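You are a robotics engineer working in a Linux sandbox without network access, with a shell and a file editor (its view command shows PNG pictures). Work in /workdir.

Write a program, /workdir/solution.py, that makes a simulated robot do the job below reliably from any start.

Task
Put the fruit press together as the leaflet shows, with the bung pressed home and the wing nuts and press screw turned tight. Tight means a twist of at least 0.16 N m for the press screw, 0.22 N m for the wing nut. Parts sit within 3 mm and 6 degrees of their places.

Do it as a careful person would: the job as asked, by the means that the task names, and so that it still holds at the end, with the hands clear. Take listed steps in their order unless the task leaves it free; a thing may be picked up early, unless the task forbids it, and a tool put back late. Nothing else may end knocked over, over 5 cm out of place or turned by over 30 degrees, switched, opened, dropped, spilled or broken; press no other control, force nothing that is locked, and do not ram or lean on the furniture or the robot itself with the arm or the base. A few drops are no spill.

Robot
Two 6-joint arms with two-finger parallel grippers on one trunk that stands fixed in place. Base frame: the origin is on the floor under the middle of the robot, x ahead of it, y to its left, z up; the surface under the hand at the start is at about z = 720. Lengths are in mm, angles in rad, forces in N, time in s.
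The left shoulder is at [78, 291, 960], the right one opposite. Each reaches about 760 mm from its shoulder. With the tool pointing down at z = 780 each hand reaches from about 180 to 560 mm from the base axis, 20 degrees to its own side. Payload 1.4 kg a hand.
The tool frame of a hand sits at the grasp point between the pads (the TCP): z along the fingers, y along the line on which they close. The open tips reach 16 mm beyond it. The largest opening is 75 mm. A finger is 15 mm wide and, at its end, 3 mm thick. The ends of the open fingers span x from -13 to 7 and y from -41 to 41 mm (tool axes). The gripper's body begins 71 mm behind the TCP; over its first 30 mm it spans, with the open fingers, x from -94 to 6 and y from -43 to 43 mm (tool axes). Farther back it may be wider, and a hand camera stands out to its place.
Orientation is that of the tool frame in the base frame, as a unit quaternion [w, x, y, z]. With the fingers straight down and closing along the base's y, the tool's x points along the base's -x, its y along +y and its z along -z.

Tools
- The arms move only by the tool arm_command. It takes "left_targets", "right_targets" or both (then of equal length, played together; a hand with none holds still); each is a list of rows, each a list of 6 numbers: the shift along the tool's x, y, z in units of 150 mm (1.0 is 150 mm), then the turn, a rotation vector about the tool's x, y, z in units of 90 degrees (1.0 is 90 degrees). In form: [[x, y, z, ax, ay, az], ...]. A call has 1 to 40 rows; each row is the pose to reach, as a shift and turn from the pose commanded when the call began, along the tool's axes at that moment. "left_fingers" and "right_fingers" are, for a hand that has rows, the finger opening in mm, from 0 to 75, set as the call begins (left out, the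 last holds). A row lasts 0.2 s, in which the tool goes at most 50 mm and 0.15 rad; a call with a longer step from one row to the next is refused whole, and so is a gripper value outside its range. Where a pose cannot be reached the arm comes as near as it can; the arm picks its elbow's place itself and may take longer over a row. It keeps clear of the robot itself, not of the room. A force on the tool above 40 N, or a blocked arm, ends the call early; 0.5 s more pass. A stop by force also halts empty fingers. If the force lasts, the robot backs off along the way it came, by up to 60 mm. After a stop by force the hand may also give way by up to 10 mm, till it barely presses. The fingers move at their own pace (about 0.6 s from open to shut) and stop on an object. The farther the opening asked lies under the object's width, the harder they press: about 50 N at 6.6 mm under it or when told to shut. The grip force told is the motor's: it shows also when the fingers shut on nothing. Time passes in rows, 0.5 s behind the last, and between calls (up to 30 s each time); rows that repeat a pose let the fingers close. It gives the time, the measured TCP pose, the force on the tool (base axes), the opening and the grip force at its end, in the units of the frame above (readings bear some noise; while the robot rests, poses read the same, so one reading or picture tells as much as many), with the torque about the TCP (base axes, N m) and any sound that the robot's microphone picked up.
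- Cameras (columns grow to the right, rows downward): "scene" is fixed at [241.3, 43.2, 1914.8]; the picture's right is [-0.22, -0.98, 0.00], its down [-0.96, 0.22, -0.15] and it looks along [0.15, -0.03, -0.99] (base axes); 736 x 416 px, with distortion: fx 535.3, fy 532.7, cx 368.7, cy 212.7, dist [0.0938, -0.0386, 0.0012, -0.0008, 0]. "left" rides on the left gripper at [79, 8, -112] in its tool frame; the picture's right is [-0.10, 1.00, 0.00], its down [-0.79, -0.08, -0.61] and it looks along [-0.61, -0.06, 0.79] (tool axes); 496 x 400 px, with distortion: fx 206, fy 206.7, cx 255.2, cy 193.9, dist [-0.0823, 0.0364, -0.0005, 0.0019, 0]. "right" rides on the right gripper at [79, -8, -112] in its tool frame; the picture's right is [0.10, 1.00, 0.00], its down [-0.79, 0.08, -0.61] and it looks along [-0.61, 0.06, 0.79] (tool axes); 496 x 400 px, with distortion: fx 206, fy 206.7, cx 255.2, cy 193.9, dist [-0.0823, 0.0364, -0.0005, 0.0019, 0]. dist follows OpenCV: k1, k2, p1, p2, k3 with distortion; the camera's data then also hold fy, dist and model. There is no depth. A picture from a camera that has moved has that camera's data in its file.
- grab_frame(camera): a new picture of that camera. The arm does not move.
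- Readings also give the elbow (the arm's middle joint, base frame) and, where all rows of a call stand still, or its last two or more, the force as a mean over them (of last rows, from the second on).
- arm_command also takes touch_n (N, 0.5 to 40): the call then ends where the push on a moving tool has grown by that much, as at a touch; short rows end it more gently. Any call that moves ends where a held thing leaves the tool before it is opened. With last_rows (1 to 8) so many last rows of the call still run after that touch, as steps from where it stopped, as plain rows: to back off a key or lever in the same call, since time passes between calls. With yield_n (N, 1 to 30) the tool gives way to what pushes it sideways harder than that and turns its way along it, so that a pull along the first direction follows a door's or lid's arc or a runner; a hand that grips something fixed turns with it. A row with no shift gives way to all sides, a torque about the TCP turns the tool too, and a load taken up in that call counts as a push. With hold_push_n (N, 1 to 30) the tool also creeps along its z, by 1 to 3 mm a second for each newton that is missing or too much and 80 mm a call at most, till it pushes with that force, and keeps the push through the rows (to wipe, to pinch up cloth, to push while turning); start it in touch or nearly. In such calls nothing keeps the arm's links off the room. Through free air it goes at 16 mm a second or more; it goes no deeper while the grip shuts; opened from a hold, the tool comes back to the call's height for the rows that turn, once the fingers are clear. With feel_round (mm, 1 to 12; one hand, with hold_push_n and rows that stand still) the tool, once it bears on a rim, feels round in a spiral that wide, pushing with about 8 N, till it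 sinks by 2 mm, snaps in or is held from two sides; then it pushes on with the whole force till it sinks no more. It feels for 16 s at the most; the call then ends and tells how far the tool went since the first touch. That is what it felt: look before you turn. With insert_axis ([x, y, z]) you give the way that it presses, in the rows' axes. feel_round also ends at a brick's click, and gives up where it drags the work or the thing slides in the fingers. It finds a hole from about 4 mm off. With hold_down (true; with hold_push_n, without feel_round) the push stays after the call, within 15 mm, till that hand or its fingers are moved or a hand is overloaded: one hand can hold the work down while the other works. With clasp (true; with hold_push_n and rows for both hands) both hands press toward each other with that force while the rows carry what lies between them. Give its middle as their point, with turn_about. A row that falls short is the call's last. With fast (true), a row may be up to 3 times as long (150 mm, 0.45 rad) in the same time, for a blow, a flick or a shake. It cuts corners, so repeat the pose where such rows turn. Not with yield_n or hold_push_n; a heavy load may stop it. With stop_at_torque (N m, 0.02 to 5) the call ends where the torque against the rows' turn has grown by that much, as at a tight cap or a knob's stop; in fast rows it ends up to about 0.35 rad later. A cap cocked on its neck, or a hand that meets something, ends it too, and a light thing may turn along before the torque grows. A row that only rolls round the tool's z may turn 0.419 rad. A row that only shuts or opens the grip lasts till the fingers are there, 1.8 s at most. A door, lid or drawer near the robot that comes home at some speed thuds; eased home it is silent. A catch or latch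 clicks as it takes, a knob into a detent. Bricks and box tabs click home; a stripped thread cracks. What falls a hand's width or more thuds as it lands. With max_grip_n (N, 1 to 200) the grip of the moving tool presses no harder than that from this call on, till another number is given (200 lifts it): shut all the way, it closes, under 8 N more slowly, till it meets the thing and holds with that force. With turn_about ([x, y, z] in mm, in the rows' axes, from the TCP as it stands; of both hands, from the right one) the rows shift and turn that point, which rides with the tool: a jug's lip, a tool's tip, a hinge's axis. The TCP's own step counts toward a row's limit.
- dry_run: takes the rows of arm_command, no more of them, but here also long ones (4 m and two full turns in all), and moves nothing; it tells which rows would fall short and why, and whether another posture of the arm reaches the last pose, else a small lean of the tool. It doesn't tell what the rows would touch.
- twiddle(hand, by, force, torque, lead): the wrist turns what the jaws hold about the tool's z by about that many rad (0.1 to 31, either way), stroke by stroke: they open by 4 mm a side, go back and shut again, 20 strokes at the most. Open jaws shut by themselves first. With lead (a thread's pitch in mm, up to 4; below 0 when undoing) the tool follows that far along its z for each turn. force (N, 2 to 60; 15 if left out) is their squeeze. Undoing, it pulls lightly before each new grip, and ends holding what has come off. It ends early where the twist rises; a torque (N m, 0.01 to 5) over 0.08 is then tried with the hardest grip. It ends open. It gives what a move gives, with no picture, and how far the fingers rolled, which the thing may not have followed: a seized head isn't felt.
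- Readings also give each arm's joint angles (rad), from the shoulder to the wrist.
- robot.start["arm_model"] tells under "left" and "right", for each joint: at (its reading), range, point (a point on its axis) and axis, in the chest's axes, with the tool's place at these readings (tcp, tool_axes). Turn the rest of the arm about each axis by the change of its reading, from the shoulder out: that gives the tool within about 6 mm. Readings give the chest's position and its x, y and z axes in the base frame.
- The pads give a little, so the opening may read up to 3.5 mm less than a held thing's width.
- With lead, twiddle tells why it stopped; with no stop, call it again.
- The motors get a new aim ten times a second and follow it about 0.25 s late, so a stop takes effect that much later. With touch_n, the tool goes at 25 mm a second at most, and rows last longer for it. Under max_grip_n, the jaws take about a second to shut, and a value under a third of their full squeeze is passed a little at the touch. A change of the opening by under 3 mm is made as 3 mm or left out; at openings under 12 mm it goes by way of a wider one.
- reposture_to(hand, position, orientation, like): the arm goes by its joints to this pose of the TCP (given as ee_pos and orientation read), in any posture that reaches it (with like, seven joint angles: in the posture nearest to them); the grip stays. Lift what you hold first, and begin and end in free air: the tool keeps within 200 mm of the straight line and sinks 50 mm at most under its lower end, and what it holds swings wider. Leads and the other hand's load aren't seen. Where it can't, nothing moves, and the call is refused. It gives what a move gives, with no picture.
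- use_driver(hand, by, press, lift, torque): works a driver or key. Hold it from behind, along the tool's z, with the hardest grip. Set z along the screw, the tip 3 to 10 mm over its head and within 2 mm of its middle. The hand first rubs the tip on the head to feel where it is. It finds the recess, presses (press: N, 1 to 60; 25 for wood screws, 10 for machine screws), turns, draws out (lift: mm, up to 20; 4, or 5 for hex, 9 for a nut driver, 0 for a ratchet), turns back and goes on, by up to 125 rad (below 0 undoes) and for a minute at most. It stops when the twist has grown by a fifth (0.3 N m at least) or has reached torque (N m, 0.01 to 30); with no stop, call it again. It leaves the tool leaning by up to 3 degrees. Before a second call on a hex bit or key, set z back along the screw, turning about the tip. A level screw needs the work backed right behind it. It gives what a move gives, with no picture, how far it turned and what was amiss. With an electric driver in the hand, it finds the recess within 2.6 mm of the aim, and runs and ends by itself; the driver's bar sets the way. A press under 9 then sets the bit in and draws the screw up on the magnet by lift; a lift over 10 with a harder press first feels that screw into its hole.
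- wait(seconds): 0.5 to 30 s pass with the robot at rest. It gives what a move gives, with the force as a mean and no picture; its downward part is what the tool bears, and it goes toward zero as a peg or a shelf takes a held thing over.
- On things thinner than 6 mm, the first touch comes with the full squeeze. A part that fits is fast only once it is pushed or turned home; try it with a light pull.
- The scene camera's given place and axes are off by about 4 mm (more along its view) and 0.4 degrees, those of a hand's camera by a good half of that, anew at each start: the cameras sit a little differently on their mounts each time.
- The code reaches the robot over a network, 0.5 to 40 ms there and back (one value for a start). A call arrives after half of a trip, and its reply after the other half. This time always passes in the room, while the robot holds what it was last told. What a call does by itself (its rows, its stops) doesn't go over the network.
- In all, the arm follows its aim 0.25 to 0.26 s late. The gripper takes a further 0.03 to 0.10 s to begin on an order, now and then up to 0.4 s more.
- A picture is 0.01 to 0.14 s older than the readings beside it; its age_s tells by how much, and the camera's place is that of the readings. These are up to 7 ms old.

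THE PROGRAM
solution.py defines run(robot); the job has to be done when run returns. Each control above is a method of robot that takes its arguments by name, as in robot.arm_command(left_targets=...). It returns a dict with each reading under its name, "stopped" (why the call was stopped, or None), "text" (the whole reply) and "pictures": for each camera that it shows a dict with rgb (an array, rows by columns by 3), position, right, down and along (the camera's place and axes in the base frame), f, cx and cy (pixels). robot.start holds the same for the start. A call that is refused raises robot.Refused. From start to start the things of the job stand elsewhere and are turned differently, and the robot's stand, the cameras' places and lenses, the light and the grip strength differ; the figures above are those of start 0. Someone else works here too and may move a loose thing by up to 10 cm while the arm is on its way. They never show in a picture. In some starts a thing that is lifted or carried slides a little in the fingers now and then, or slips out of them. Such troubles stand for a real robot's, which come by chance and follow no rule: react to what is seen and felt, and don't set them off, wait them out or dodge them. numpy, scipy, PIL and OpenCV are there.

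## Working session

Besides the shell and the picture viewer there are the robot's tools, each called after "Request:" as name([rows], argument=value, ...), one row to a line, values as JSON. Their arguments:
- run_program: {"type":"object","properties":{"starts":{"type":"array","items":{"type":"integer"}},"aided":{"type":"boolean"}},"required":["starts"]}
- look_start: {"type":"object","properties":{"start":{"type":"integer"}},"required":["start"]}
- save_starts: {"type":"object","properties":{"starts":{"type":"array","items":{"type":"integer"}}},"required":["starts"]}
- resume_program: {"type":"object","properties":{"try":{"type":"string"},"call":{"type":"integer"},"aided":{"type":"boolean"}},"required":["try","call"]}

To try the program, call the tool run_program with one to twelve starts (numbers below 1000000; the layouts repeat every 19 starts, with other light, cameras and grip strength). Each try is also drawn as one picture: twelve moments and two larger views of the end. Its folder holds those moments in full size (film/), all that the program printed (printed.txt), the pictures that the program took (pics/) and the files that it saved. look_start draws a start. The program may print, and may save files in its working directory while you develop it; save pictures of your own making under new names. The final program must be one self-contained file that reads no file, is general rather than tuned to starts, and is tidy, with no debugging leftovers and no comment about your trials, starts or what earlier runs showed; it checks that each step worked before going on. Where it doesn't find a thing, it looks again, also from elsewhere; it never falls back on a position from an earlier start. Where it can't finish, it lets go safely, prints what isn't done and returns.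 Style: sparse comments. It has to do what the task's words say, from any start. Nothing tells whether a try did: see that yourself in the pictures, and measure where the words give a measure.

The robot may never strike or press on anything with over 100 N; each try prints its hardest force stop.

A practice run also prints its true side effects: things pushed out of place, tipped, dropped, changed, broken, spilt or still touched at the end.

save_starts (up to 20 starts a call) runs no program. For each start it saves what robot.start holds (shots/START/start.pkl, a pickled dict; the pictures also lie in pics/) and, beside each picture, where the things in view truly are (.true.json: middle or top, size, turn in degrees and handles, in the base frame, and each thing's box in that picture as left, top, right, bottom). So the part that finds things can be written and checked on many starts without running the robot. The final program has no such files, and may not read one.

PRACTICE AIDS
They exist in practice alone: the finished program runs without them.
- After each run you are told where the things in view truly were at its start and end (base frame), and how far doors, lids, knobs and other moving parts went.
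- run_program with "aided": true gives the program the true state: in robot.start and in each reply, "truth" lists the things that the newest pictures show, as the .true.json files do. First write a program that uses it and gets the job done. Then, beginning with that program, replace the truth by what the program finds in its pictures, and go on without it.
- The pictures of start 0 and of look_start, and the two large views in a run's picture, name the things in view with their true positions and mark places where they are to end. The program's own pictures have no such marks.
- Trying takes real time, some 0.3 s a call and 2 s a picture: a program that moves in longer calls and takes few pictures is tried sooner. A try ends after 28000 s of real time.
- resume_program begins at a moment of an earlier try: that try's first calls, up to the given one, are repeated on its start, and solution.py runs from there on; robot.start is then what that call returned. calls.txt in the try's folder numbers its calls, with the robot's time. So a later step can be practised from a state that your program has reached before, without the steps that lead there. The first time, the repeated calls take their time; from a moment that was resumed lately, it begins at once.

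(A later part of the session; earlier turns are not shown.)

Request:
run_program(starts=[87,88,89,90,91,92])

```text
start 87: the program ran to its end; ended at 2120 s after 1243 calls; force stops 0; side effects: none; picture: runs/079_start87/film.png
truly, at the start (base frame, mm): strainer disc middle [433.0, 456.0, 730.0], turned 40.0 degrees; basket cage middle [546.0, 291.0, 756.0], turned 176.0 degrees; stave middle [496.0, -82.0, 773.0], turned 0.0 degrees; stave middle [496.0, -124.0, 773.0], turned 0.0 degrees; stave middle [496.0, -166.0, 773.0], turned 0.0 degrees; stave middle [496.0, -208.0, 773.0], turned 0.0 degrees; stave middle [540.0, -82.0, 773.0], turned 0.0 degrees; stave middle [540.0, -124.0, 773.0], turned 0.0 degrees; stave middle [540.0, -166.0, 773.0], turned 0.0 degrees; stave middle [540.0, -208.0, 773.0], turned 0.0 degrees; stave middle [584.0, -82.0, 773.0], turned 0.0 degrees; stave middle [584.0, -124.0, 773.0], turned 0.0 degrees; stave middle [584.0, -166.0, 773.0], turned 0.0 degrees; stave middle [584.0, -208.0, 773.0], turned 0.0 degrees; press ram middle [376.0, 286.0, 764.0], turned -79.0 degrees; cross beam middle [310.0, 69.0, 733.0], turned -82.0 degrees
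truly, at the end (base frame, mm): basket cage middle [495.0, 110.0, 782.0], turned 90.0 degrees; stave middle [535.0, 150.0, 795.0], turned 45.0 degrees; stave middle [480.0, 56.0, 795.0], turned -105.0 degrees; stave middle [549.0, 95.0, 795.0], turned -15.0 degrees; stave middle [441.0, 124.0, 795.0], turned -15.0 degrees; stave middle [549.0, 125.0, 795.0], turned 15.0 degrees; stave middle [509.0, 164.0, 795.0], turned -105.0 degrees; stave middle [481.0, 164.0, 795.0], turned -75.0 degrees; stave middle [510.0, 56.0, 795.0], turned -75.0 degrees; stave middle [455.0, 70.0, 795.0], turned 45.0 degrees; stave middle [441.0, 95.0, 795.0], turned 15.0 degrees; stave middle [535.0, 71.0, 795.0], turned -45.0 degrees; stave middle [455.0, 149.0, 795.0], turned -47.0 degrees; press ram middle [494.0, 111.0, 810.0], turned -82.0 degrees; cross beam middle [494.0, 109.0, 887.0], turned -90.0 degrees; wing nut middle [495.0, 210.0, 900.0], turned 5.0 degrees
The press is put together.

start 88: the program ran to its end; ended at 2278 s after 1413 calls; force stops 0; side effects: none; picture: runs/079_start88/film.png
truly, at the start (base frame, mm): strainer disc middle [381.0, 402.0, 730.0], turned -38.0 degrees; basket cage middle [547.0, 223.0, 756.0], turned -113.0 degrees; stave middle [496.0, -182.0, 773.0], turned 0.0 degrees; stave middle [496.0, -224.0, 773.0], turned 0.0 degrees; stave middle [496.0, -266.0, 773.0], turned 0.0 degrees; stave middle [496.0, -308.0, 773.0], turned 0.0 degrees; stave middle [540.0, -182.0, 773.0], turned 0.0 degrees; stave middle [540.0, -224.0, 773.0], turned 0.0 degrees; stave middle [540.0, -266.0, 773.0], turned 0.0 degrees; stave middle [540.0, -308.0, 773.0], turned 0.0 degrees; stave middle [584.0, -182.0, 773.0],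 turned 0.0 degrees; stave middle [584.0, -224.0, 773.0], turned 0.0 degrees; stave middle [584.0, -266.0, 773.0], turned 0.0 degrees; stave middle [584.0, -308.0, 773.0], turned 0.0 degrees; press ram middle [371.0, 226.0, 764.0], turned 84.0 degrees; cross beam middle [388.0, 15.0, 733.0], turned -83.0 degrees
truly, at the end (base frame, mm): strainer disc middle [494.0, 10.0, 756.0], turned -38.0 degrees; basket cage middle [495.0, 10.0, 782.0], turned -90.0 degrees; stave middle [481.0, -44.0, 795.0], turned -105.0 degrees; stave middle [509.0, 64.0, 795.0], turned -105.0 degrees; stave middle [441.0, 24.0, 795.0], turned -15.0 degrees; stave middle [481.0, 64.0, 795.0], turned -75.0 degrees; stave middle [549.0, -5.0, 795.0], turned -15.0 degrees; stave middle [510.0, -44.0, 795.0], turned -75.0 degrees; stave middle [535.0, -30.0, 795.0], turned -45.0 degrees; stave middle [456.0, 49.0, 795.0], turned -46.0 degrees; stave middle [535.0, 50.0, 795.0], turned 45.0 degrees; stave middle [456.0, -30.0, 795.0], turned 45.0 degrees; stave middle [549.0, 24.0, 795.0], turned 15.0 degrees; stave middle [441.0, -4.0, 795.0], turned 15.0 degrees; press ram middle [495.0, 10.0, 810.0], turned 80.0 degrees; cross beam middle [495.0, 11.0, 887.0], turned -90.0 degrees
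The press is put together.

start 89: the program ran to its end; ended at 1938 s after 1154 calls; force stops 0; side effects: none; picture: runs/079_start89/film.png
truly, at the start (base frame, mm): strainer disc middle [314.0, 374.0, 730.0], turned 41.0 degrees; basket cage middle [517.0, 433.0, 756.0], turned 154.0 degrees; stave middle [496.0, -82.0, 773.0], turned 0.0 degrees; stave middle [496.0, -124.0, 773.0], turned 0.0 degrees; stave middle [496.0, -166.0, 773.0], turned 0.0 degrees; stave middle [496.0, -208.0, 773.0], turned 0.0 degrees; stave middle [540.0, -82.0, 773.0], turned 0.0 degrees; stave middle [540.0, -124.0, 773.0], turned 0.0 degrees; stave middle [540.0, -166.0, 773.0], turned 0.0 degrees; stave middle [540.0, -208.0, 773.0], turned 0.0 degrees; stave middle [584.0, -82.0, 773.0], turned 0.0 degrees; stave middle [584.0, -124.0, 773.0], turned 0.0 degrees; stave middle [584.0, -166.0, 773.0], turned 0.0 degrees; stave middle [584.0, -208.0, 773.0], turned 0.0 degrees; press ram middle [570.0, 225.0, 764.0], turned 26.0 degrees; cross beam middle [395.0, 77.0, 733.0], turned 94.0 degrees
truly, at the end (base frame, mm): basket cage middle [495.0, 110.0, 782.0], turned 90.0 degrees; stave middle [534.0, 149.0, 795.0], turned 45.0 degrees; stave middle [441.0, 125.0, 795.0], turned -15.0 degrees; stave middle [549.0, 96.0, 795.0], turned -15.0 degrees; stave middle [480.0, 164.0, 795.0], turned -75.0 degrees; stave middle [549.0, 124.0, 795.0], turned 15.0 degrees; stave middle [509.0, 164.0, 795.0], turned 75.0 degrees; stave middle [480.0, 56.0, 795.0], turned -105.0 degrees; stave middle [510.0, 56.0, 795.0], turned -75.0 degrees; stave middle [455.0, 70.0, 795.0], turned 45.0 degrees; stave middle [441.0, 96.0, 795.0], turned 15.0 degrees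; stave middle [535.0, 70.0, 795.0], turned -45.0 degrees; stave middle [456.0, 149.0, 795.0], turned -45.0 degrees; press ram middle [495.0, 110.0, 810.0], turned 29.0 degrees; cross beam middle [495.0, 110.0, 887.0], turned 90.0 degrees; wing nut middle [495.0, 210.0, 900.0], turned -177.0 degrees
The press is put together.

start 90: the program ran to its end; ended at 1968 s after 1236 calls; force stops 0; side effects: none; picture: runs/079_start90/film.png
truly, at the start (base frame, mm): strainer disc middle [366.0, 333.0, 730.0], turned -3.0 degrees; basket cage middle [528.0, 259.0, 756.0], turned -114.0 degrees; stave middle [496.0, -182.0, 773.0], turned 0.0 degrees; stave middle [496.0, -224.0, 773.0], turned 0.0 degrees; stave middle [496.0, -266.0, 773.0], turned 0.0 degrees; stave middle [496.0, -308.0, 773.0], turned 0.0 degrees; stave middle [540.0, -182.0, 773.0], turned 0.0 degrees; stave middle [540.0, -224.0, 773.0], turned 0.0 degrees; stave middle [540.0, -266.0, 773.0], turned 0.0 degrees; stave middle [540.0, -308.0, 773.0], turned 0.0 degrees; stave middle [584.0, -182.0, 773.0], turned 0.0 degrees; stave middle [584.0, -224.0, 773.0], turned 0.0 degrees; stave middle [584.0, -266.0, 773.0], turned 0.0 degrees; stave middle [584.0, -308.0, 773.0], turned 0.0 degrees; press ram middle [334.0, 142.0, 764.0], turned -78.0 degrees; cross beam middle [375.0, -59.0, 733.0], turned -78.0 degrees
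truly, at the end (base frame, mm): strainer disc middle [495.0, 10.0, 756.0], turned -7.0 degrees; basket cage middle [495.0, 10.0, 782.0], turned -90.0 degrees; stave middle [510.0, 64.0, 795.0], turned -105.0 degrees; stave middle [481.0, -44.0, 795.0], turned -105.0 degrees; stave middle [456.0, 50.0, 795.0], turned -45.0 degrees; stave middle [535.0, -29.0, 795.0], turned -45.0 degrees; stave middle [549.0, -4.0, 795.0], turned -15.0 degrees; stave middle [441.0, 25.0, 795.0], turned -15.0 degrees; stave middle [481.0, 64.0, 795.0], turned -75.0 degrees; stave middle [510.0, -44.0, 795.0], turned -75.0 degrees; stave middle [535.0, 50.0, 795.0], turned 45.0 degrees; stave middle [456.0, -30.0, 795.0], turned 45.0 degrees; stave middle [549.0, 25.0, 795.0], turned 15.0 degrees; stave middle [441.0, -5.0, 795.0], turned 15.0 degrees; press ram middle [495.0, 9.0, 810.0], turned -77.0 degrees; cross beam middle [495.0, 9.0, 887.0], turned -90.0 degrees
The press is put together.

start 91: the program ran to its end; ended at 1844 s after 1123 calls; force stops 0; side effects: none; picture: runs/079_start91/film.png
truly, at the start (base frame, mm): strainer disc middle [362.0, 477.0, 730.0], turned -93.0 degrees; basket cage middle [527.0, 370.0, 756.0], turned -107.0 degrees; stave middle [496.0, -82.0, 773.0], turned 0.0 degrees; stave middle [496.0, -124.0, 773.0], turned 0.0 degrees; stave middle [496.0, -166.0, 773.0], turned 0.0 degrees; stave middle [496.0, -208.0, 773.0], turned 0.0 degrees; stave middle [540.0, -82.0, 773.0], turned 0.0 degrees; stave middle [540.0, -124.0, 773.0], turned 0.0 degrees; stave middle [540.0, -166.0, 773.0], turned 0.0 degrees; stave middle [540.0, -208.0, 773.0], turned 0.0 degrees; stave middle [584.0, -82.0, 773.0], turned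 0.0 degrees; stave middle [584.0, -124.0, 773.0], turned 0.0 degrees; stave middle [584.0, -166.0, 773.0], turned 0.0 degrees; stave middle [584.0, -208.0, 773.0], turned 0.0 degrees; press ram middle [339.0, 316.0, 764.0], turned -107.0 degrees; cross beam middle [349.0, 46.0, 733.0], turned -83.0 degrees
truly, at the end (base frame, mm): basket cage middle [495.0, 110.0, 782.0], turned -90.0 degrees; stave middle [535.0, 150.0, 795.0], turned 45.0 degrees; stave middle [480.0, 55.0, 795.0], turned -105.0 degrees; stave middle [549.0, 95.0, 795.0], turned -15.0 degrees; stave middle [440.0, 124.0, 795.0], turned -15.0 degrees; stave middle [549.0, 124.0, 795.0], turned 15.0 degrees; stave middle [509.0, 164.0, 795.0], turned 75.0 degrees; stave middle [480.0, 164.0, 795.0], turned -75.0 degrees; stave middle [510.0, 56.0, 795.0], turned -74.0 degrees; stave middle [455.0, 70.0, 795.0], turned 45.0 degrees; stave middle [441.0, 95.0, 795.0], turned 16.0 degrees; stave middle [534.0, 70.0, 795.0], turned -45.0 degrees; stave middle [455.0, 150.0, 795.0], turned -45.0 degrees; press ram middle [494.0, 110.0, 810.0], turned -107.0 degrees; cross beam middle [494.0, 110.0, 887.0], turned -90.0 degrees; wing nut middle [495.0, 10.0, 900.0], turned 159.0 degrees
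The press is put together.

start 92: the program ran to its end; ended at 1114 s after 678 calls; force stops 0; side effects: none; picture: runs/079_start92/film.png
truly, at the start (base frame, mm): strainer disc middle [304.0, 403.0, 730.0], turned 155.0 degrees; basket cage middle [501.0, 292.0, 756.0], turned -28.0 degrees; stave middle [496.0, -182.0, 773.0], turned 0.0 degrees; stave middle [496.0, -224.0, 773.0], turned 0.0 degrees; stave middle [496.0, -266.0, 773.0], turned 0.0 degrees; stave middle [496.0, -308.0, 773.0], turned 0.0 degrees; stave middle [540.0, -182.0, 773.0], turned 0.0 degrees; stave middle [540.0, -224.0, 773.0], turned 0.0 degrees; stave middle [540.0, -266.0, 773.0], turned 0.0 degrees; stave middle [540.0, -308.0, 773.0], turned 0.0 degrees; stave middle [584.0, -182.0, 773.0], turned 0.0 degrees; stave middle [584.0, -224.0, 773.0], turned 0.0 degrees; stave middle [584.0, -266.0, 773.0], turned 0.0 degrees; stave middle [584.0, -308.0, 773.0], turned 0.0 degrees; press ram middle [315.0, 173.0, 764.0], turned 160.0 degrees; cross beam middle [318.0, -34.0, 733.0], turned 78.0 degrees
truly, at the end (base frame, mm): strainer disc middle [495.0, 11.0, 756.0], turned 153.0 degrees; basket cage middle [495.0, 10.0, 782.0], turned -90.0 degrees; stave middle [509.0, 64.0, 795.0], turned -105.0 degrees; stave middle [480.0, -44.0, 795.0], turned -107.0 degrees; stave middle [441.0, 25.0, 795.0], turned -15.0 degrees; stave middle [481.0, 64.0, 795.0], turned -75.0 degrees; stave middle [549.0, -5.0, 795.0], turned -15.0 degrees; stave middle [509.0, -44.0, 795.0], turned -75.0 degrees; stave middle [534.0, -30.0, 795.0], turned -46.0 degrees; stave middle [455.0, 49.0, 795.0], turned -46.0 degrees; stave middle [534.0, 49.0, 795.0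], turned 45.0 degrees; stave middle [455.0, -30.0, 795.0], turned 45.0 degrees; stave middle [549.0, 24.0, 795.0], turned 15.0 degrees; stave middle [441.0, -5.0, 795.0], turned 15.0 degrees; press ram middle [495.0, 10.0, 810.0], turned 168.0 degrees; cross beam middle [495.0, 10.0, 887.0], turned 90.0 degrees
Stopped, as the wing nut lies otherwise. Not done: wing nuts, press screw.
```

View /workdir/runs/079_start92/film.png

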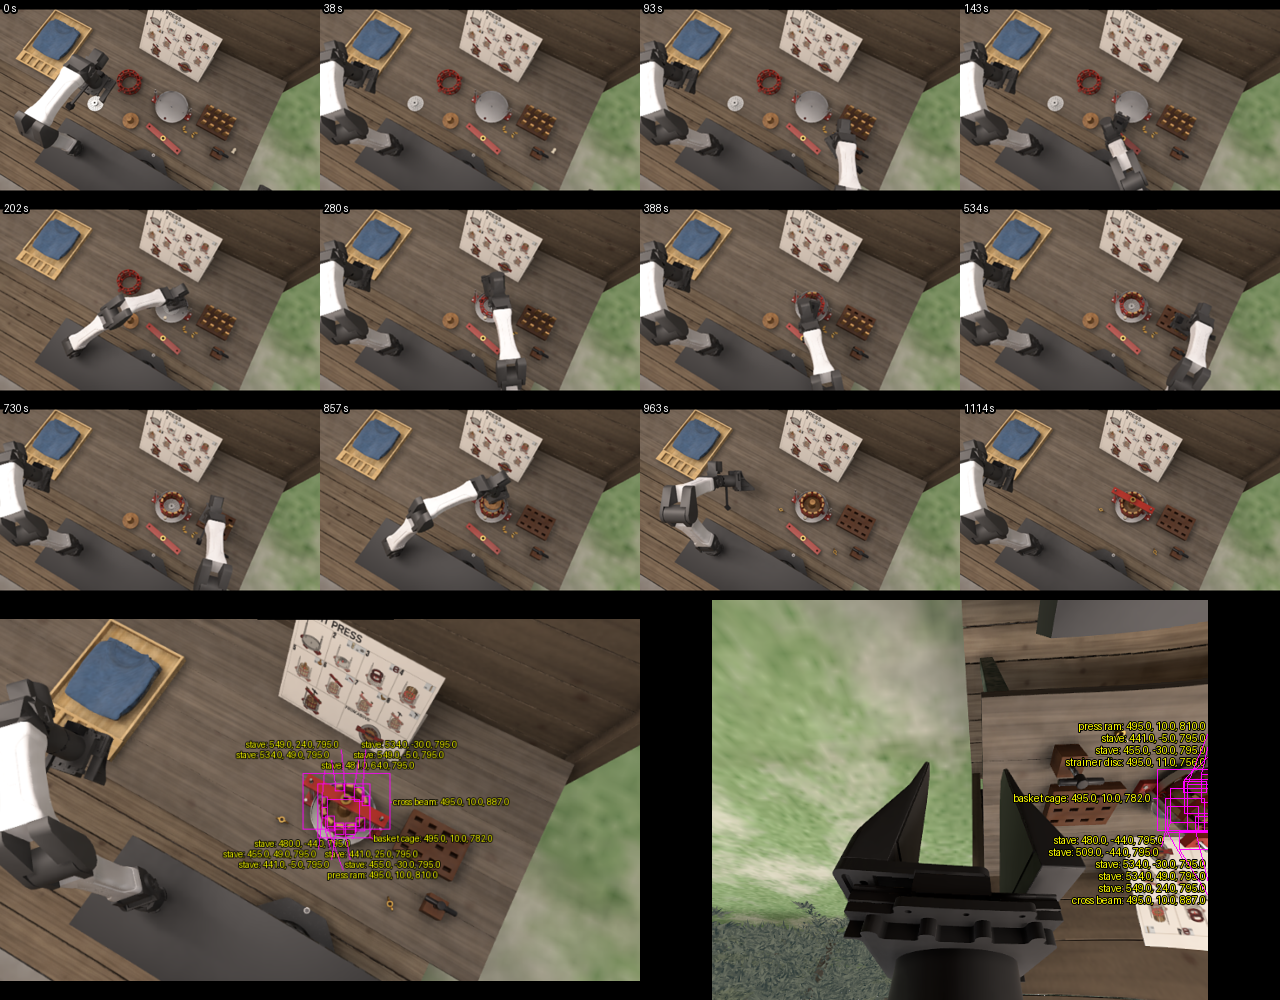

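```bash
cd /workdir; cat runs/079_start92/printed.txt; tail -70 runs/079_start92/calls.txt | cut -c1-160; ls runs/079_start92/pics | tail -30; grep -n "lies otherwise" solution.py src/*.py
```

```text
Stopped, as the wing nut lies otherwise. Not done: wing nuts, press screw.
609 980.4 s arm_command
610 981.5 s arm_command
611 982.6 s arm_command
612 983.5 s arm_command
613 986.5 s arm_command
614 988.6 s arm_command
615 988.6 s grab_frame
616 990.7 s arm_command
617 992.1 s arm_command
618 992.1 s grab_frame
619 993.4 s arm_command
620 994.5 s arm_command
621 995.6 s arm_command
622 996.8 s arm_command
623 998.7 s arm_command
624 1000.4 s arm_command
625 1001.7 s arm_command
626 1002.6 s arm_command
627 1003.6 s arm_command
628 1005.7 s arm_command
629 1005.7 s grab_frame
630 1007.3 s arm_command
631 1011.9 s arm_command
632 1011.9 s grab_frame
633 1014.8 s arm_command
634 1014.8 s grab_frame
635 1020.2 s arm_command
636 1020.2 s grab_frame
637 1022.1 s arm_command
638 1027.2 s arm_command
639 1027.2 s grab_frame
640 1033.0 s arm_command
641 1033.0 s grab_frame
642 1034.8 s arm_command
643 1039.1 s arm_command
644 1039.1 s grab_frame
645 1044.5 s arm_command
646 1044.5 s grab_frame
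647 1046.4 s arm_command
648 1050.7 s arm_command
649 1050.7 s grab_frame
650 1053.7 s arm_command
651 1053.7 s grab_frame
652 1057.3 s arm_command
653 1057.3 s grab_frame
654 1060.7 s arm_command
655 1060.7 s grab_frame
656 1066.3 s arm_command
657 1066.3 s grab_frame
658 1068.1 s arm_command
659 1072.3 s arm_command
660 1072.3 s grab_frame
661 1077.7 s arm_command
662 1077.7 s grab_frame
663 1079.5 s arm_command
664 1083.8 s arm_command
665 1083.8 s grab_frame
666 1089.3 s arm_command
667 1089.3 s grab_frame
668 1091.1 s arm_command
669 1095.4 s arm_command
670 1095.4 s grab_frame
671 1100.8 s arm_command
672 1100.8 s grab_frame
673 1102.7 s arm_command
674 1106.5 s arm_command
675 1106.5 s grab_frame
676 1109.8 s arm_command
677 1109.8 s grab_frame
678 1113.7 s arm_command
696_left.json
696_left.png
698_left.json
698_left.png
701_left.json
701_left.png
703_left.json
703_left.png
705_left.json
705_left.png
707_left.json
707_left.png
709_left.json
709_left.png
713_left.json
713_left.png
715_left.json
715_left.png
718_left.json
718_left.png
720_left.json
720_left.png
723_left.json
723_left.png
725_left.json
725_left.png
728_left.json
728_left.png
730_left.json
730_left.png
solution.py:2068:                raise Failed(f"the {thing.part.name} lies otherwise")
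src/h_carry.py:55:                raise Failed(f"the {thing.part.name} lies otherwise")
```

```bash
cd /workdir && wc -l src/*.py && cat src/g_job.py
```

```text
   155 src/a_geometry.py
    82 src/b_kinematics.py
   356 src/c_shape.py
   281 src/d_arm.py
   533 src/e_vision.py
   309 src/f_plan.py
   317 src/g_job.py
   368 src/h_carry.py
   212 src/i_turn.py
   216 src/j_steps.py
  2829 total


# ---------------------------------------------------------------- looking and moving

# Tool place, heading and tilt of the left hand's first looks; the right hand's are their mirror image.
SURVEY = (((340, 400, 1000), 0, 0), ((470, 330, 1010), -25, 22), ((340, 150, 1000), 20, 0),
          ((420, 60, 1010), -15, 28), ((330, 60, 990), -75, 5))
PARK = ((230, 520, 1010), 10, 5)


class Hands:
    def __init__(self, robot):
        self.robot = robot
        self.left, self.right = self.arms = [Arm(robot, side) for side in ("left", "right")]
        self.left.other, self.right.other = self.right, self.left
        self.scene = Mount(robot.start["pictures"]["scene"])
        self.room = room = Room(self.arms)
        self.planner, self.trying, self.waiting = Planner(room), None, []
        self.base, self.rack, self.cage, self.beam, self.ram, self.strainer, self.block, self.bung, self.leaflet = (
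            room.add(make()) for make in
            (make_base, make_rack, make_cage, make_beam, make_ram, make_strainer, make_block, make_bung, make_leaflet))
        stave, nut = make_stave(), make_nut()
        self.staves = [room.add(stave, pocket, self.rack) for pocket in POCKETS]
        self.nuts = [room.add(nut), room.add(nut)]
        self.screw = room.add(make_screw(), pose(rz(90), (0, 0, 4)), self.block)

    def view(self, picture, arm=None):
        mount = arm or self.scene
        q = arm and arm.chain.ik(camera_pose(picture) @ inv(arm.lens)) - TRAIL * arm.slack
        balls = np.vstack([other.balls(other.q, other.gap) for other in self.arms])
        eye = arm.pose @ arm.lens @ nudge(arm.errors[11:]) if arm else mount.camera(q, mount.errors)
        balls = np.c_[carry(inv(eye), balls[:, :3]), balls[:, 3] + (1.5 if arm else 8)]
        return View(picture, mount, q, balls[np.linalg.norm(balls[:, :3], axis=1) > balls[:, 3] + 25])

    def snap(self, arm=None):
        name = arm.side if arm else "scene"
        return self.view(self.robot.grab_frame(camera=name)["pictures"][name], arm)

    def look(self, arm, at=None):
        """A picture by the hand's camera. Laid over the press and the thing, it corrects the hand's place."""
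        room, view = self.room, self.snap(arm)
        if at is None:
            return view
        given, place, before, results = view.pose, at.local, at.pose, []
        seated = at.rides(self.base)
        loose = spread(0.7, 0.7, 0.2, az=0.6) if seated else spread(2, 2, 0.2, az=150 / at.part.size)
        movers = {} if at is self.base else {at: loose}
        press = room.family(self.base)
        shown = list(dict.fromkeys(press + room.family(at)))
        for coarse in (False, True):
            view.pose, at.local = given, place
            if coarse and seated:
                room.swivel(view, shown, 1.5)
            elif coarse:
                room.choose([view], at, pose(p=grid(span(5, 1), span(5, 1), span(2, 1))) @ before, 1.0)
                level = shift(z=before[2, 3] - at.pose[2, 3])
                view.pose = level @ view.pose
                at.put(level @ at.pose, at.holder)
            room.adjust([view], movers, press, reaches=(3.5, 2.5, 1.5))
            results.append((np.prod(room.agreement([view], *shown)), view.pose, at.local))
        _, view.pose, at.local = max(results, key=lambda result: result[0])
        if seated:
            view.pose, at.local = before @ inv(at.pose) @ view.pose, place
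        arm.correction = view.pose @ inv(given) @ arm.correction
        dbg("  camera", (arm.pose - inv(arm.correction) @ arm.pose)[:3, 3], np.degrees(angle_axis(arm.correction[:3, :3])), results[0][0], results[1][0], movers and at)
        return view

    def posture(self, arm, place, yaw, tilt):
        return arm.chain.ik(pose(pointing(arm.sign * yaw, tilt), np.multiply(place, [1, arm.sign, 1])))

    def park(self, arm):
        q = self.posture(arm, *PARK)
        if np.abs(arm.q - q).max() > 0.1:
            arm.sweep(self.planner.route(arm, q, arm.gap))

    def travel(self, arm, q, fingers=None):
        if arm.margin(q) < -0.05:
            raise Failed("the place is out of reach")
        self.park(arm.other)
        arm.correction = np.eye(4)
        arm.sweep(self.planner.route(arm, q, max(arm.gap, fingers or 0)), fingers=fingers, rest=2)

    def find_lens(self, arm, shots):
        """Learns how the camera sits on the hand from where it shows the open fingers."""
        room, views = Room([]), [copy.copy(view) for view in shots]
        fingers = room.add(make_fingers(), np.eye(4))
        for view in views:
            view.pose, view.balls = arm.lens, view.balls[:0]
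        room.choose(views, fingers, pose(p=grid(span(7, 1), span(7, 1), span(12, 2)) @ arm.lens[:3, :3].T), 1.0)
        room.adjust(views, {fingers: spread(3, 3, 3)}, reaches=(2.5, 1.5, 1.5))
        dbg("lens", arm, offset(inv(fingers.pose @ arm.lens) @ arm.lens)[:3], *room.agreement(views, fingers))
        if room.agreement(views, fingers)[0] > 0.6:
            left = spread_about(inv(arm.lens), np.eye(4), x=0.35, y=0.35, z=0.35, ax=0.18, ay=0.18, az=0.18)
            arm.errors[11:], arm.doubt[11:, 11:] = offset(inv(fingers.pose @ arm.lens) @ arm.lens), left @ left.T

    def tour(self, arm, lean):
        """Pictures of the whole table by the hand's camera."""
        shots = []
        for place, yaw, tilt in SURVEY:
            arm.sweep([self.posture(arm, place, yaw + lean, tilt + abs(lean) / 2)], fingers=75, rest=2)
            shots.append(self.snap(arm))
        self.find_lens(arm, shots)
        arm.tone = np.median([view.table_tone() for view in shots], 0) - 0.1
        arm.sweep([self.posture(arm, (380, 300, 1030), 0, 15), self.posture(arm, *PARK)])
        return shots

    def survey(self):
        """Finds all things, and with them the errors of the arms and cameras."""
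        room = self.room
        views = [self.view(self.robot.start["pictures"]["scene"])]
        for arm in self.arms:
            arm.sweep([self.posture(arm, *PARK)])
        views.append(self.snap())
        self.scene.tone = views[-1].table_tone()
        large = [self.base, self.rack, self.cage, self.beam, self.ram, self.strainer, self.block]
        for lean in (0, 20, -20):
            shots = {arm: self.tour(arm, lean) for arm in self.arms}
            for least in (0.42, 0.42, 0.36, 0.3):
                for thing in large:
                    if not thing.found:
                        room.search(views, thing, least=least)
                for arm in self.arms:
                    views += self.align(arm, shots[arm], views, [thing for thing in large if thing.found])
                if all(thing.found for thing in large) and (least < 0.4 or not any(shots.values())):
                    break
            if self.base.found and all(arm.aligned for arm in self.arms):
                break
        else:
            raise Failed("the press was not found")
        x, y, yaw = grid(span(7, 1.2), span(7, 1.2), span(3, 1)).T
        room.choose(views, self.base, self.base.pose @ pose(rz(yaw), np.c_[x, y, 0 * x]), 1.0)
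        room.area = WORK_AREA[:2] + around(self.base.middle, 510)[2:]
        self.find_leaflet(views)
        for thing in large:
            if thing is not self.base and not (thing.found and room.search(views, thing, around(thing.middle, 75))):
                room.search(views, thing)
        self.calibrate(views, [thing for thing in large if thing.found])
        sides = [self.base.pose @ pose(rz(yaw)) for yaw in (0, 180)]
        self.base.put(min(sides, key=lambda M: room.shade(views, carry(M, [DRAIN, 0, FLOOR - 2]))))
        for thing in (*self.nuts, self.bung):
            room.search(views, thing, least=0.33)
        dbg("SURVEY", self)
        with contextlib.suppress(Failed):
            self.find(views)

    def find_leaflet(self, views):
        middle = self.base.pose[:2, 3] + [190, 150]
        self.leaflet.put(on_table(*middle))
        for half, step, blur in (((130, 260, 18), (14, 14, 4.5), 3.0), ((14, 14, 4), (3, 3, 1), 1.0)):
            x, y, yaw = grid(*map(span, half, step)).T
            poses = self.leaflet.pose @ pose(rz(yaw), np.c_[x, y, 0 * x])
            self.room.choose(self.room.best_views(views, carry(self.leaflet.pose, [50, 0, 110]), 20, 2) + views[1:2],
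                             self.leaflet, poses, blur)
        self.room.adjust(views, {self.leaflet: spread(5, 5, az=2)})
        dbg("leaflet", self.leaflet, self.room.agreement(views, self.leaflet))

    def align(self, arm, shots, views, things):
        """Takes from shots those that can be laid over the things, and returns them."""
        room, good, merits = self.room, [], {}
        marks = [member for thing in things for member in room.family(thing)]
        for view in sorted(shots, key=lambda view: -len(room.outline(view, marks)[0])):
            guide = good or [other for other in views if other.mount is arm]
            errors, doubt = arm.errors, arm.doubt
            if guide:
                room.adjust(guide, {}, marks, reaches=(1.5,), learn=True)
            view.pose = arm.camera(view.q, arm.errors)
            arm.errors, arm.doubt = errors, doubt
            room.swivel(view, marks, 3.5 if guide else 8.0)
            room.adjust([view], {}, marks, reaches=(5, 4, 3, 2))
            fits, counts = np.transpose([room.agreement([view], thing) for thing in things])
            merits[view] = fits @ counts / (counts.sum() + 30)
            dbg("  align", arm.side, merits[view], fits, counts)
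            good = [other for other in merits if merits[other] > max(0.42, 0.8 * max(merits.values()))]
        shots[:] = [view for view in shots if view not in good]
        arm.aligned |= bool(good)
        if arm.aligned:
            room.adjust(views + good, {thing: spread(5, 5, 0.3, az=2) for thing in things}, marks)
        return good

    def calibrate(self, views, things):
        """Fits things, arms and cameras to the views. Those that fit badly are laid over anew, or left out."""
        room, movers = self.room, {thing: spread(5, 5, 0.3, az=2) for thing in things}
        for again in (True, False):
            room.adjust(views, movers, things, reaches=(4, 3, 2, 1.5))
            for arm in self.arms:
                fits = {view: room.agreement([view], *things)[0] for view in views if view.mount is arm}
                poor = [view for view in fits if fits[view] < 0.7 * max(fits.values())]
                dbg("  fits", arm, np.array(list(fits.values())), len(poor))
                views[:] = [view for view in views if view not in poor]
                if poor and again:
                    views += self.align(arm, poor, views, things)
        room.adjust(views, movers, reaches=(3, 2, 2, 1.5), learn=True)

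    def vantage(self, point, distances, apart_from=None, arms=None):
        """Takes a hand to where its camera sees the point well, and returns that arm."""
        options, probes = [], point + np.r_[at_height(ngon(12, 5), 3), [6 * UP]]
        things = [thing for thing in self.room.known() if np.linalg.norm(thing.middle - point) > 5]
        yaw, tilt, distance = grid(np.arange(-160, 161, 20), np.arange(-45, 46, 10), distances).T
        for arm in arms or self.arms:
            tools = pose(pointing(yaw, tilt), point) @ pose(p=-arm.lens[:3, 3] - np.outer(distance, [-0.25, 0, 0.97]))
            stack = arm.solve(tools, exact=False)
            cost = distance / 60 + np.abs(tilt + 10) / 30 + 0.2 * np.abs(stack - arm.q).sum(1)
            usable = arm.margin(stack) > 0.22
            eyes = (tools @ arm.lens)[:, :3, 3]
            options += [(cost[k], arm, stack[k], eyes[k]) for k in np.flatnonzero(usable)]
        options = [(price + 1.5 * self.room.hidden(eye, probes, things).sum(), arm, q) for price, arm, q, eye in options
                   if apart_from is None or np.linalg.norm(eye - apart_from) > 80]
        for price, arm, q in sorted(options, key=lambda option: option[0]):
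            if price < 11 and self.planner.clearance(arm, q, arm.gap) > 20:
                self.travel(arm, q)
                return arm
        return None

    def lost(self):
        """The things without a place that have not been looked for since."""
        return [thing for thing in self.room.things if thing.local is None and not thing.sought]

    def need(self, thing):
        if not thing.found:
            raise Failed(f"the {thing.part.name} was not found")

    def find(self, earlier=()):
        """Looks for the things without a place, from one side after another. Doubtful finds are the last resort."""
        views, refuted, doubtful = [], [], []
        for view in self.lookouts(earlier) if self.lost() else ():
            views.append(view)
            for thing in self.lost():
                if self.discover(view, thing, refuted):
                    place, merit = thing.middle, self.room.merit([view], thing)
                    dbg("FIND?", thing, merit)
                    borne_out = self.confirm(view, thing)
                    if borne_out is None and place[0] > WORK_AREA[0]:
                        doubtful.append((merit, thing, thing.local, thing.holder))
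                    if not borne_out:
                        refuted.append(place)
                        thing.local = thing.holder = None
                dbg("FIND", thing)
            dbg_view(self.room, view)
            if not self.lost():
                return
        for stave in self.staves:
            if stave in self.lost():
                self.room.trace(views, stave, [self.base, self.rack])
                dbg("TRACE", stave)
        for _, thing, local, holder in sorted(doubtful, key=lambda find: -find[0]):
            if thing.local is None:
                thing.local, thing.holder = local, holder
        for thing in self.lost():
            thing.sought = True

    def discover(self, view, thing, refuted):
        """Looks for a thing in a picture: in its last place, close by, anywhere on the table, and on other things."""
        room = self.room
        if thing.last_seen is None:
            return room.search([view], thing, WORK_AREA, TABLE, 0.45, refuted)
        thing.local, thing.holder = thing.last_place
        if thing.found and any(np.linalg.norm(thing.middle - place) < 5 for place in refuted):
            thing.local = thing.holder = None
        if thing.found and thing.holder:
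            if thing.part.pitch:
                room.choose([view], thing, thing.pose @ pose(rz(np.arange(0, 180, 5))), 1.0)
            room.adjust([view], {thing: spread(2, 2, 1, az=2)})
            if thing.part.broad and room.agreement([view], thing)[1] > 70:
                room.grope([view], thing)
            if thing.holder is self.rack and room.evidence(view, thing) < 0.55:
                room.tip(view, thing)
            if room.evidence(view, thing, 0) > 0.55:
                return True
            thing.local = thing.holder = None
        if any(room.search([view], thing, area, TABLE, least, refuted)
               for area, least in ((around(thing.last_seen, 140), 0.36), (WORK_AREA, 0.45))):
            return True
        if not thing.part.slim:
            return room.search([view], thing, around(thing.last_seen, 140), TABLE + 18, 0.5, refuted, askew=True)
        ledges = [(self.base, FLOOR, 85), (self.rack, 29, 85), (self.beam, 15.5, 115)]
        return any(room.search([view], thing, around(ledge.middle, half), ledge.pose[2, 3] + height, 0.45, refuted)
                   for ledge, height, half in ledges[:3 if thing.part.small else 1] if ledge.found)

    def confirm(self, view, thing):
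        """Tells whether a second, closer look bears out a thing that was found; None if there can be no such look."""
        arm = self.vantage(thing.middle, np.array([140, 190, 250, 310]) + thing.part.size, view.eye)
        if arm is None:
            return None
        view = self.look(arm, thing.holder)
        dbg_view(self.room, view)
        if thing.holder:
            return self.room.evidence(view, thing) > 0.4
        return self.room.reconsider(view, thing, 0.33)

    def lookouts(self, earlier):
        """Pictures from where the hands are, from above, and then of what is still unseen of the table."""
        room, (x0, x1, y0, y1) = self.room, self.room.area
        cells = at_height(grid(np.arange(x0 + 40, x1, 15), np.arange(y0 + 30, y1, 15)), TABLE + 10)
        cells[np.linalg.norm((cells - self.base.middle)[:, :2], axis=1) < 90, 2] += FLOOR
        cells = cells[room.clearance(np.c_[cells, 0 * cells[:, 0]][:, None], room.known(), floor=False) > 6]
        wanted = np.ones(len(cells))
        for thing in self.lost():
            if thing.last_seen is not None:
                wanted += 30 * np.exp(-(np.linalg.norm((cells - thing.last_seen)[:, :2], axis=1) / 130) ** 4)
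        near = np.linalg.norm(cells[:, None] - cells, axis=2) < 60

        def seen(view):
            wanted[(np.linalg.norm(cells - view.eye, axis=1) < 480) & ~room.covered(view, cells)] *= 0.25
            return view

        for view in earlier:
            seen(view)
        for arm in [] if earlier else sorted(self.arms, key=lambda arm: arm.pose[2, 3]) + [None]:
            yield self.look(arm)
        for _ in range(16):
            centre = np.argmax(wanted * (near @ wanted))
            wanted[centre] = 0
            arm = self.vantage(cells[centre], (200, 260, 330))
            if arm:
                yield seen(self.look(arm))
            else:
                wanted[near[centre]] *= 0.5
```

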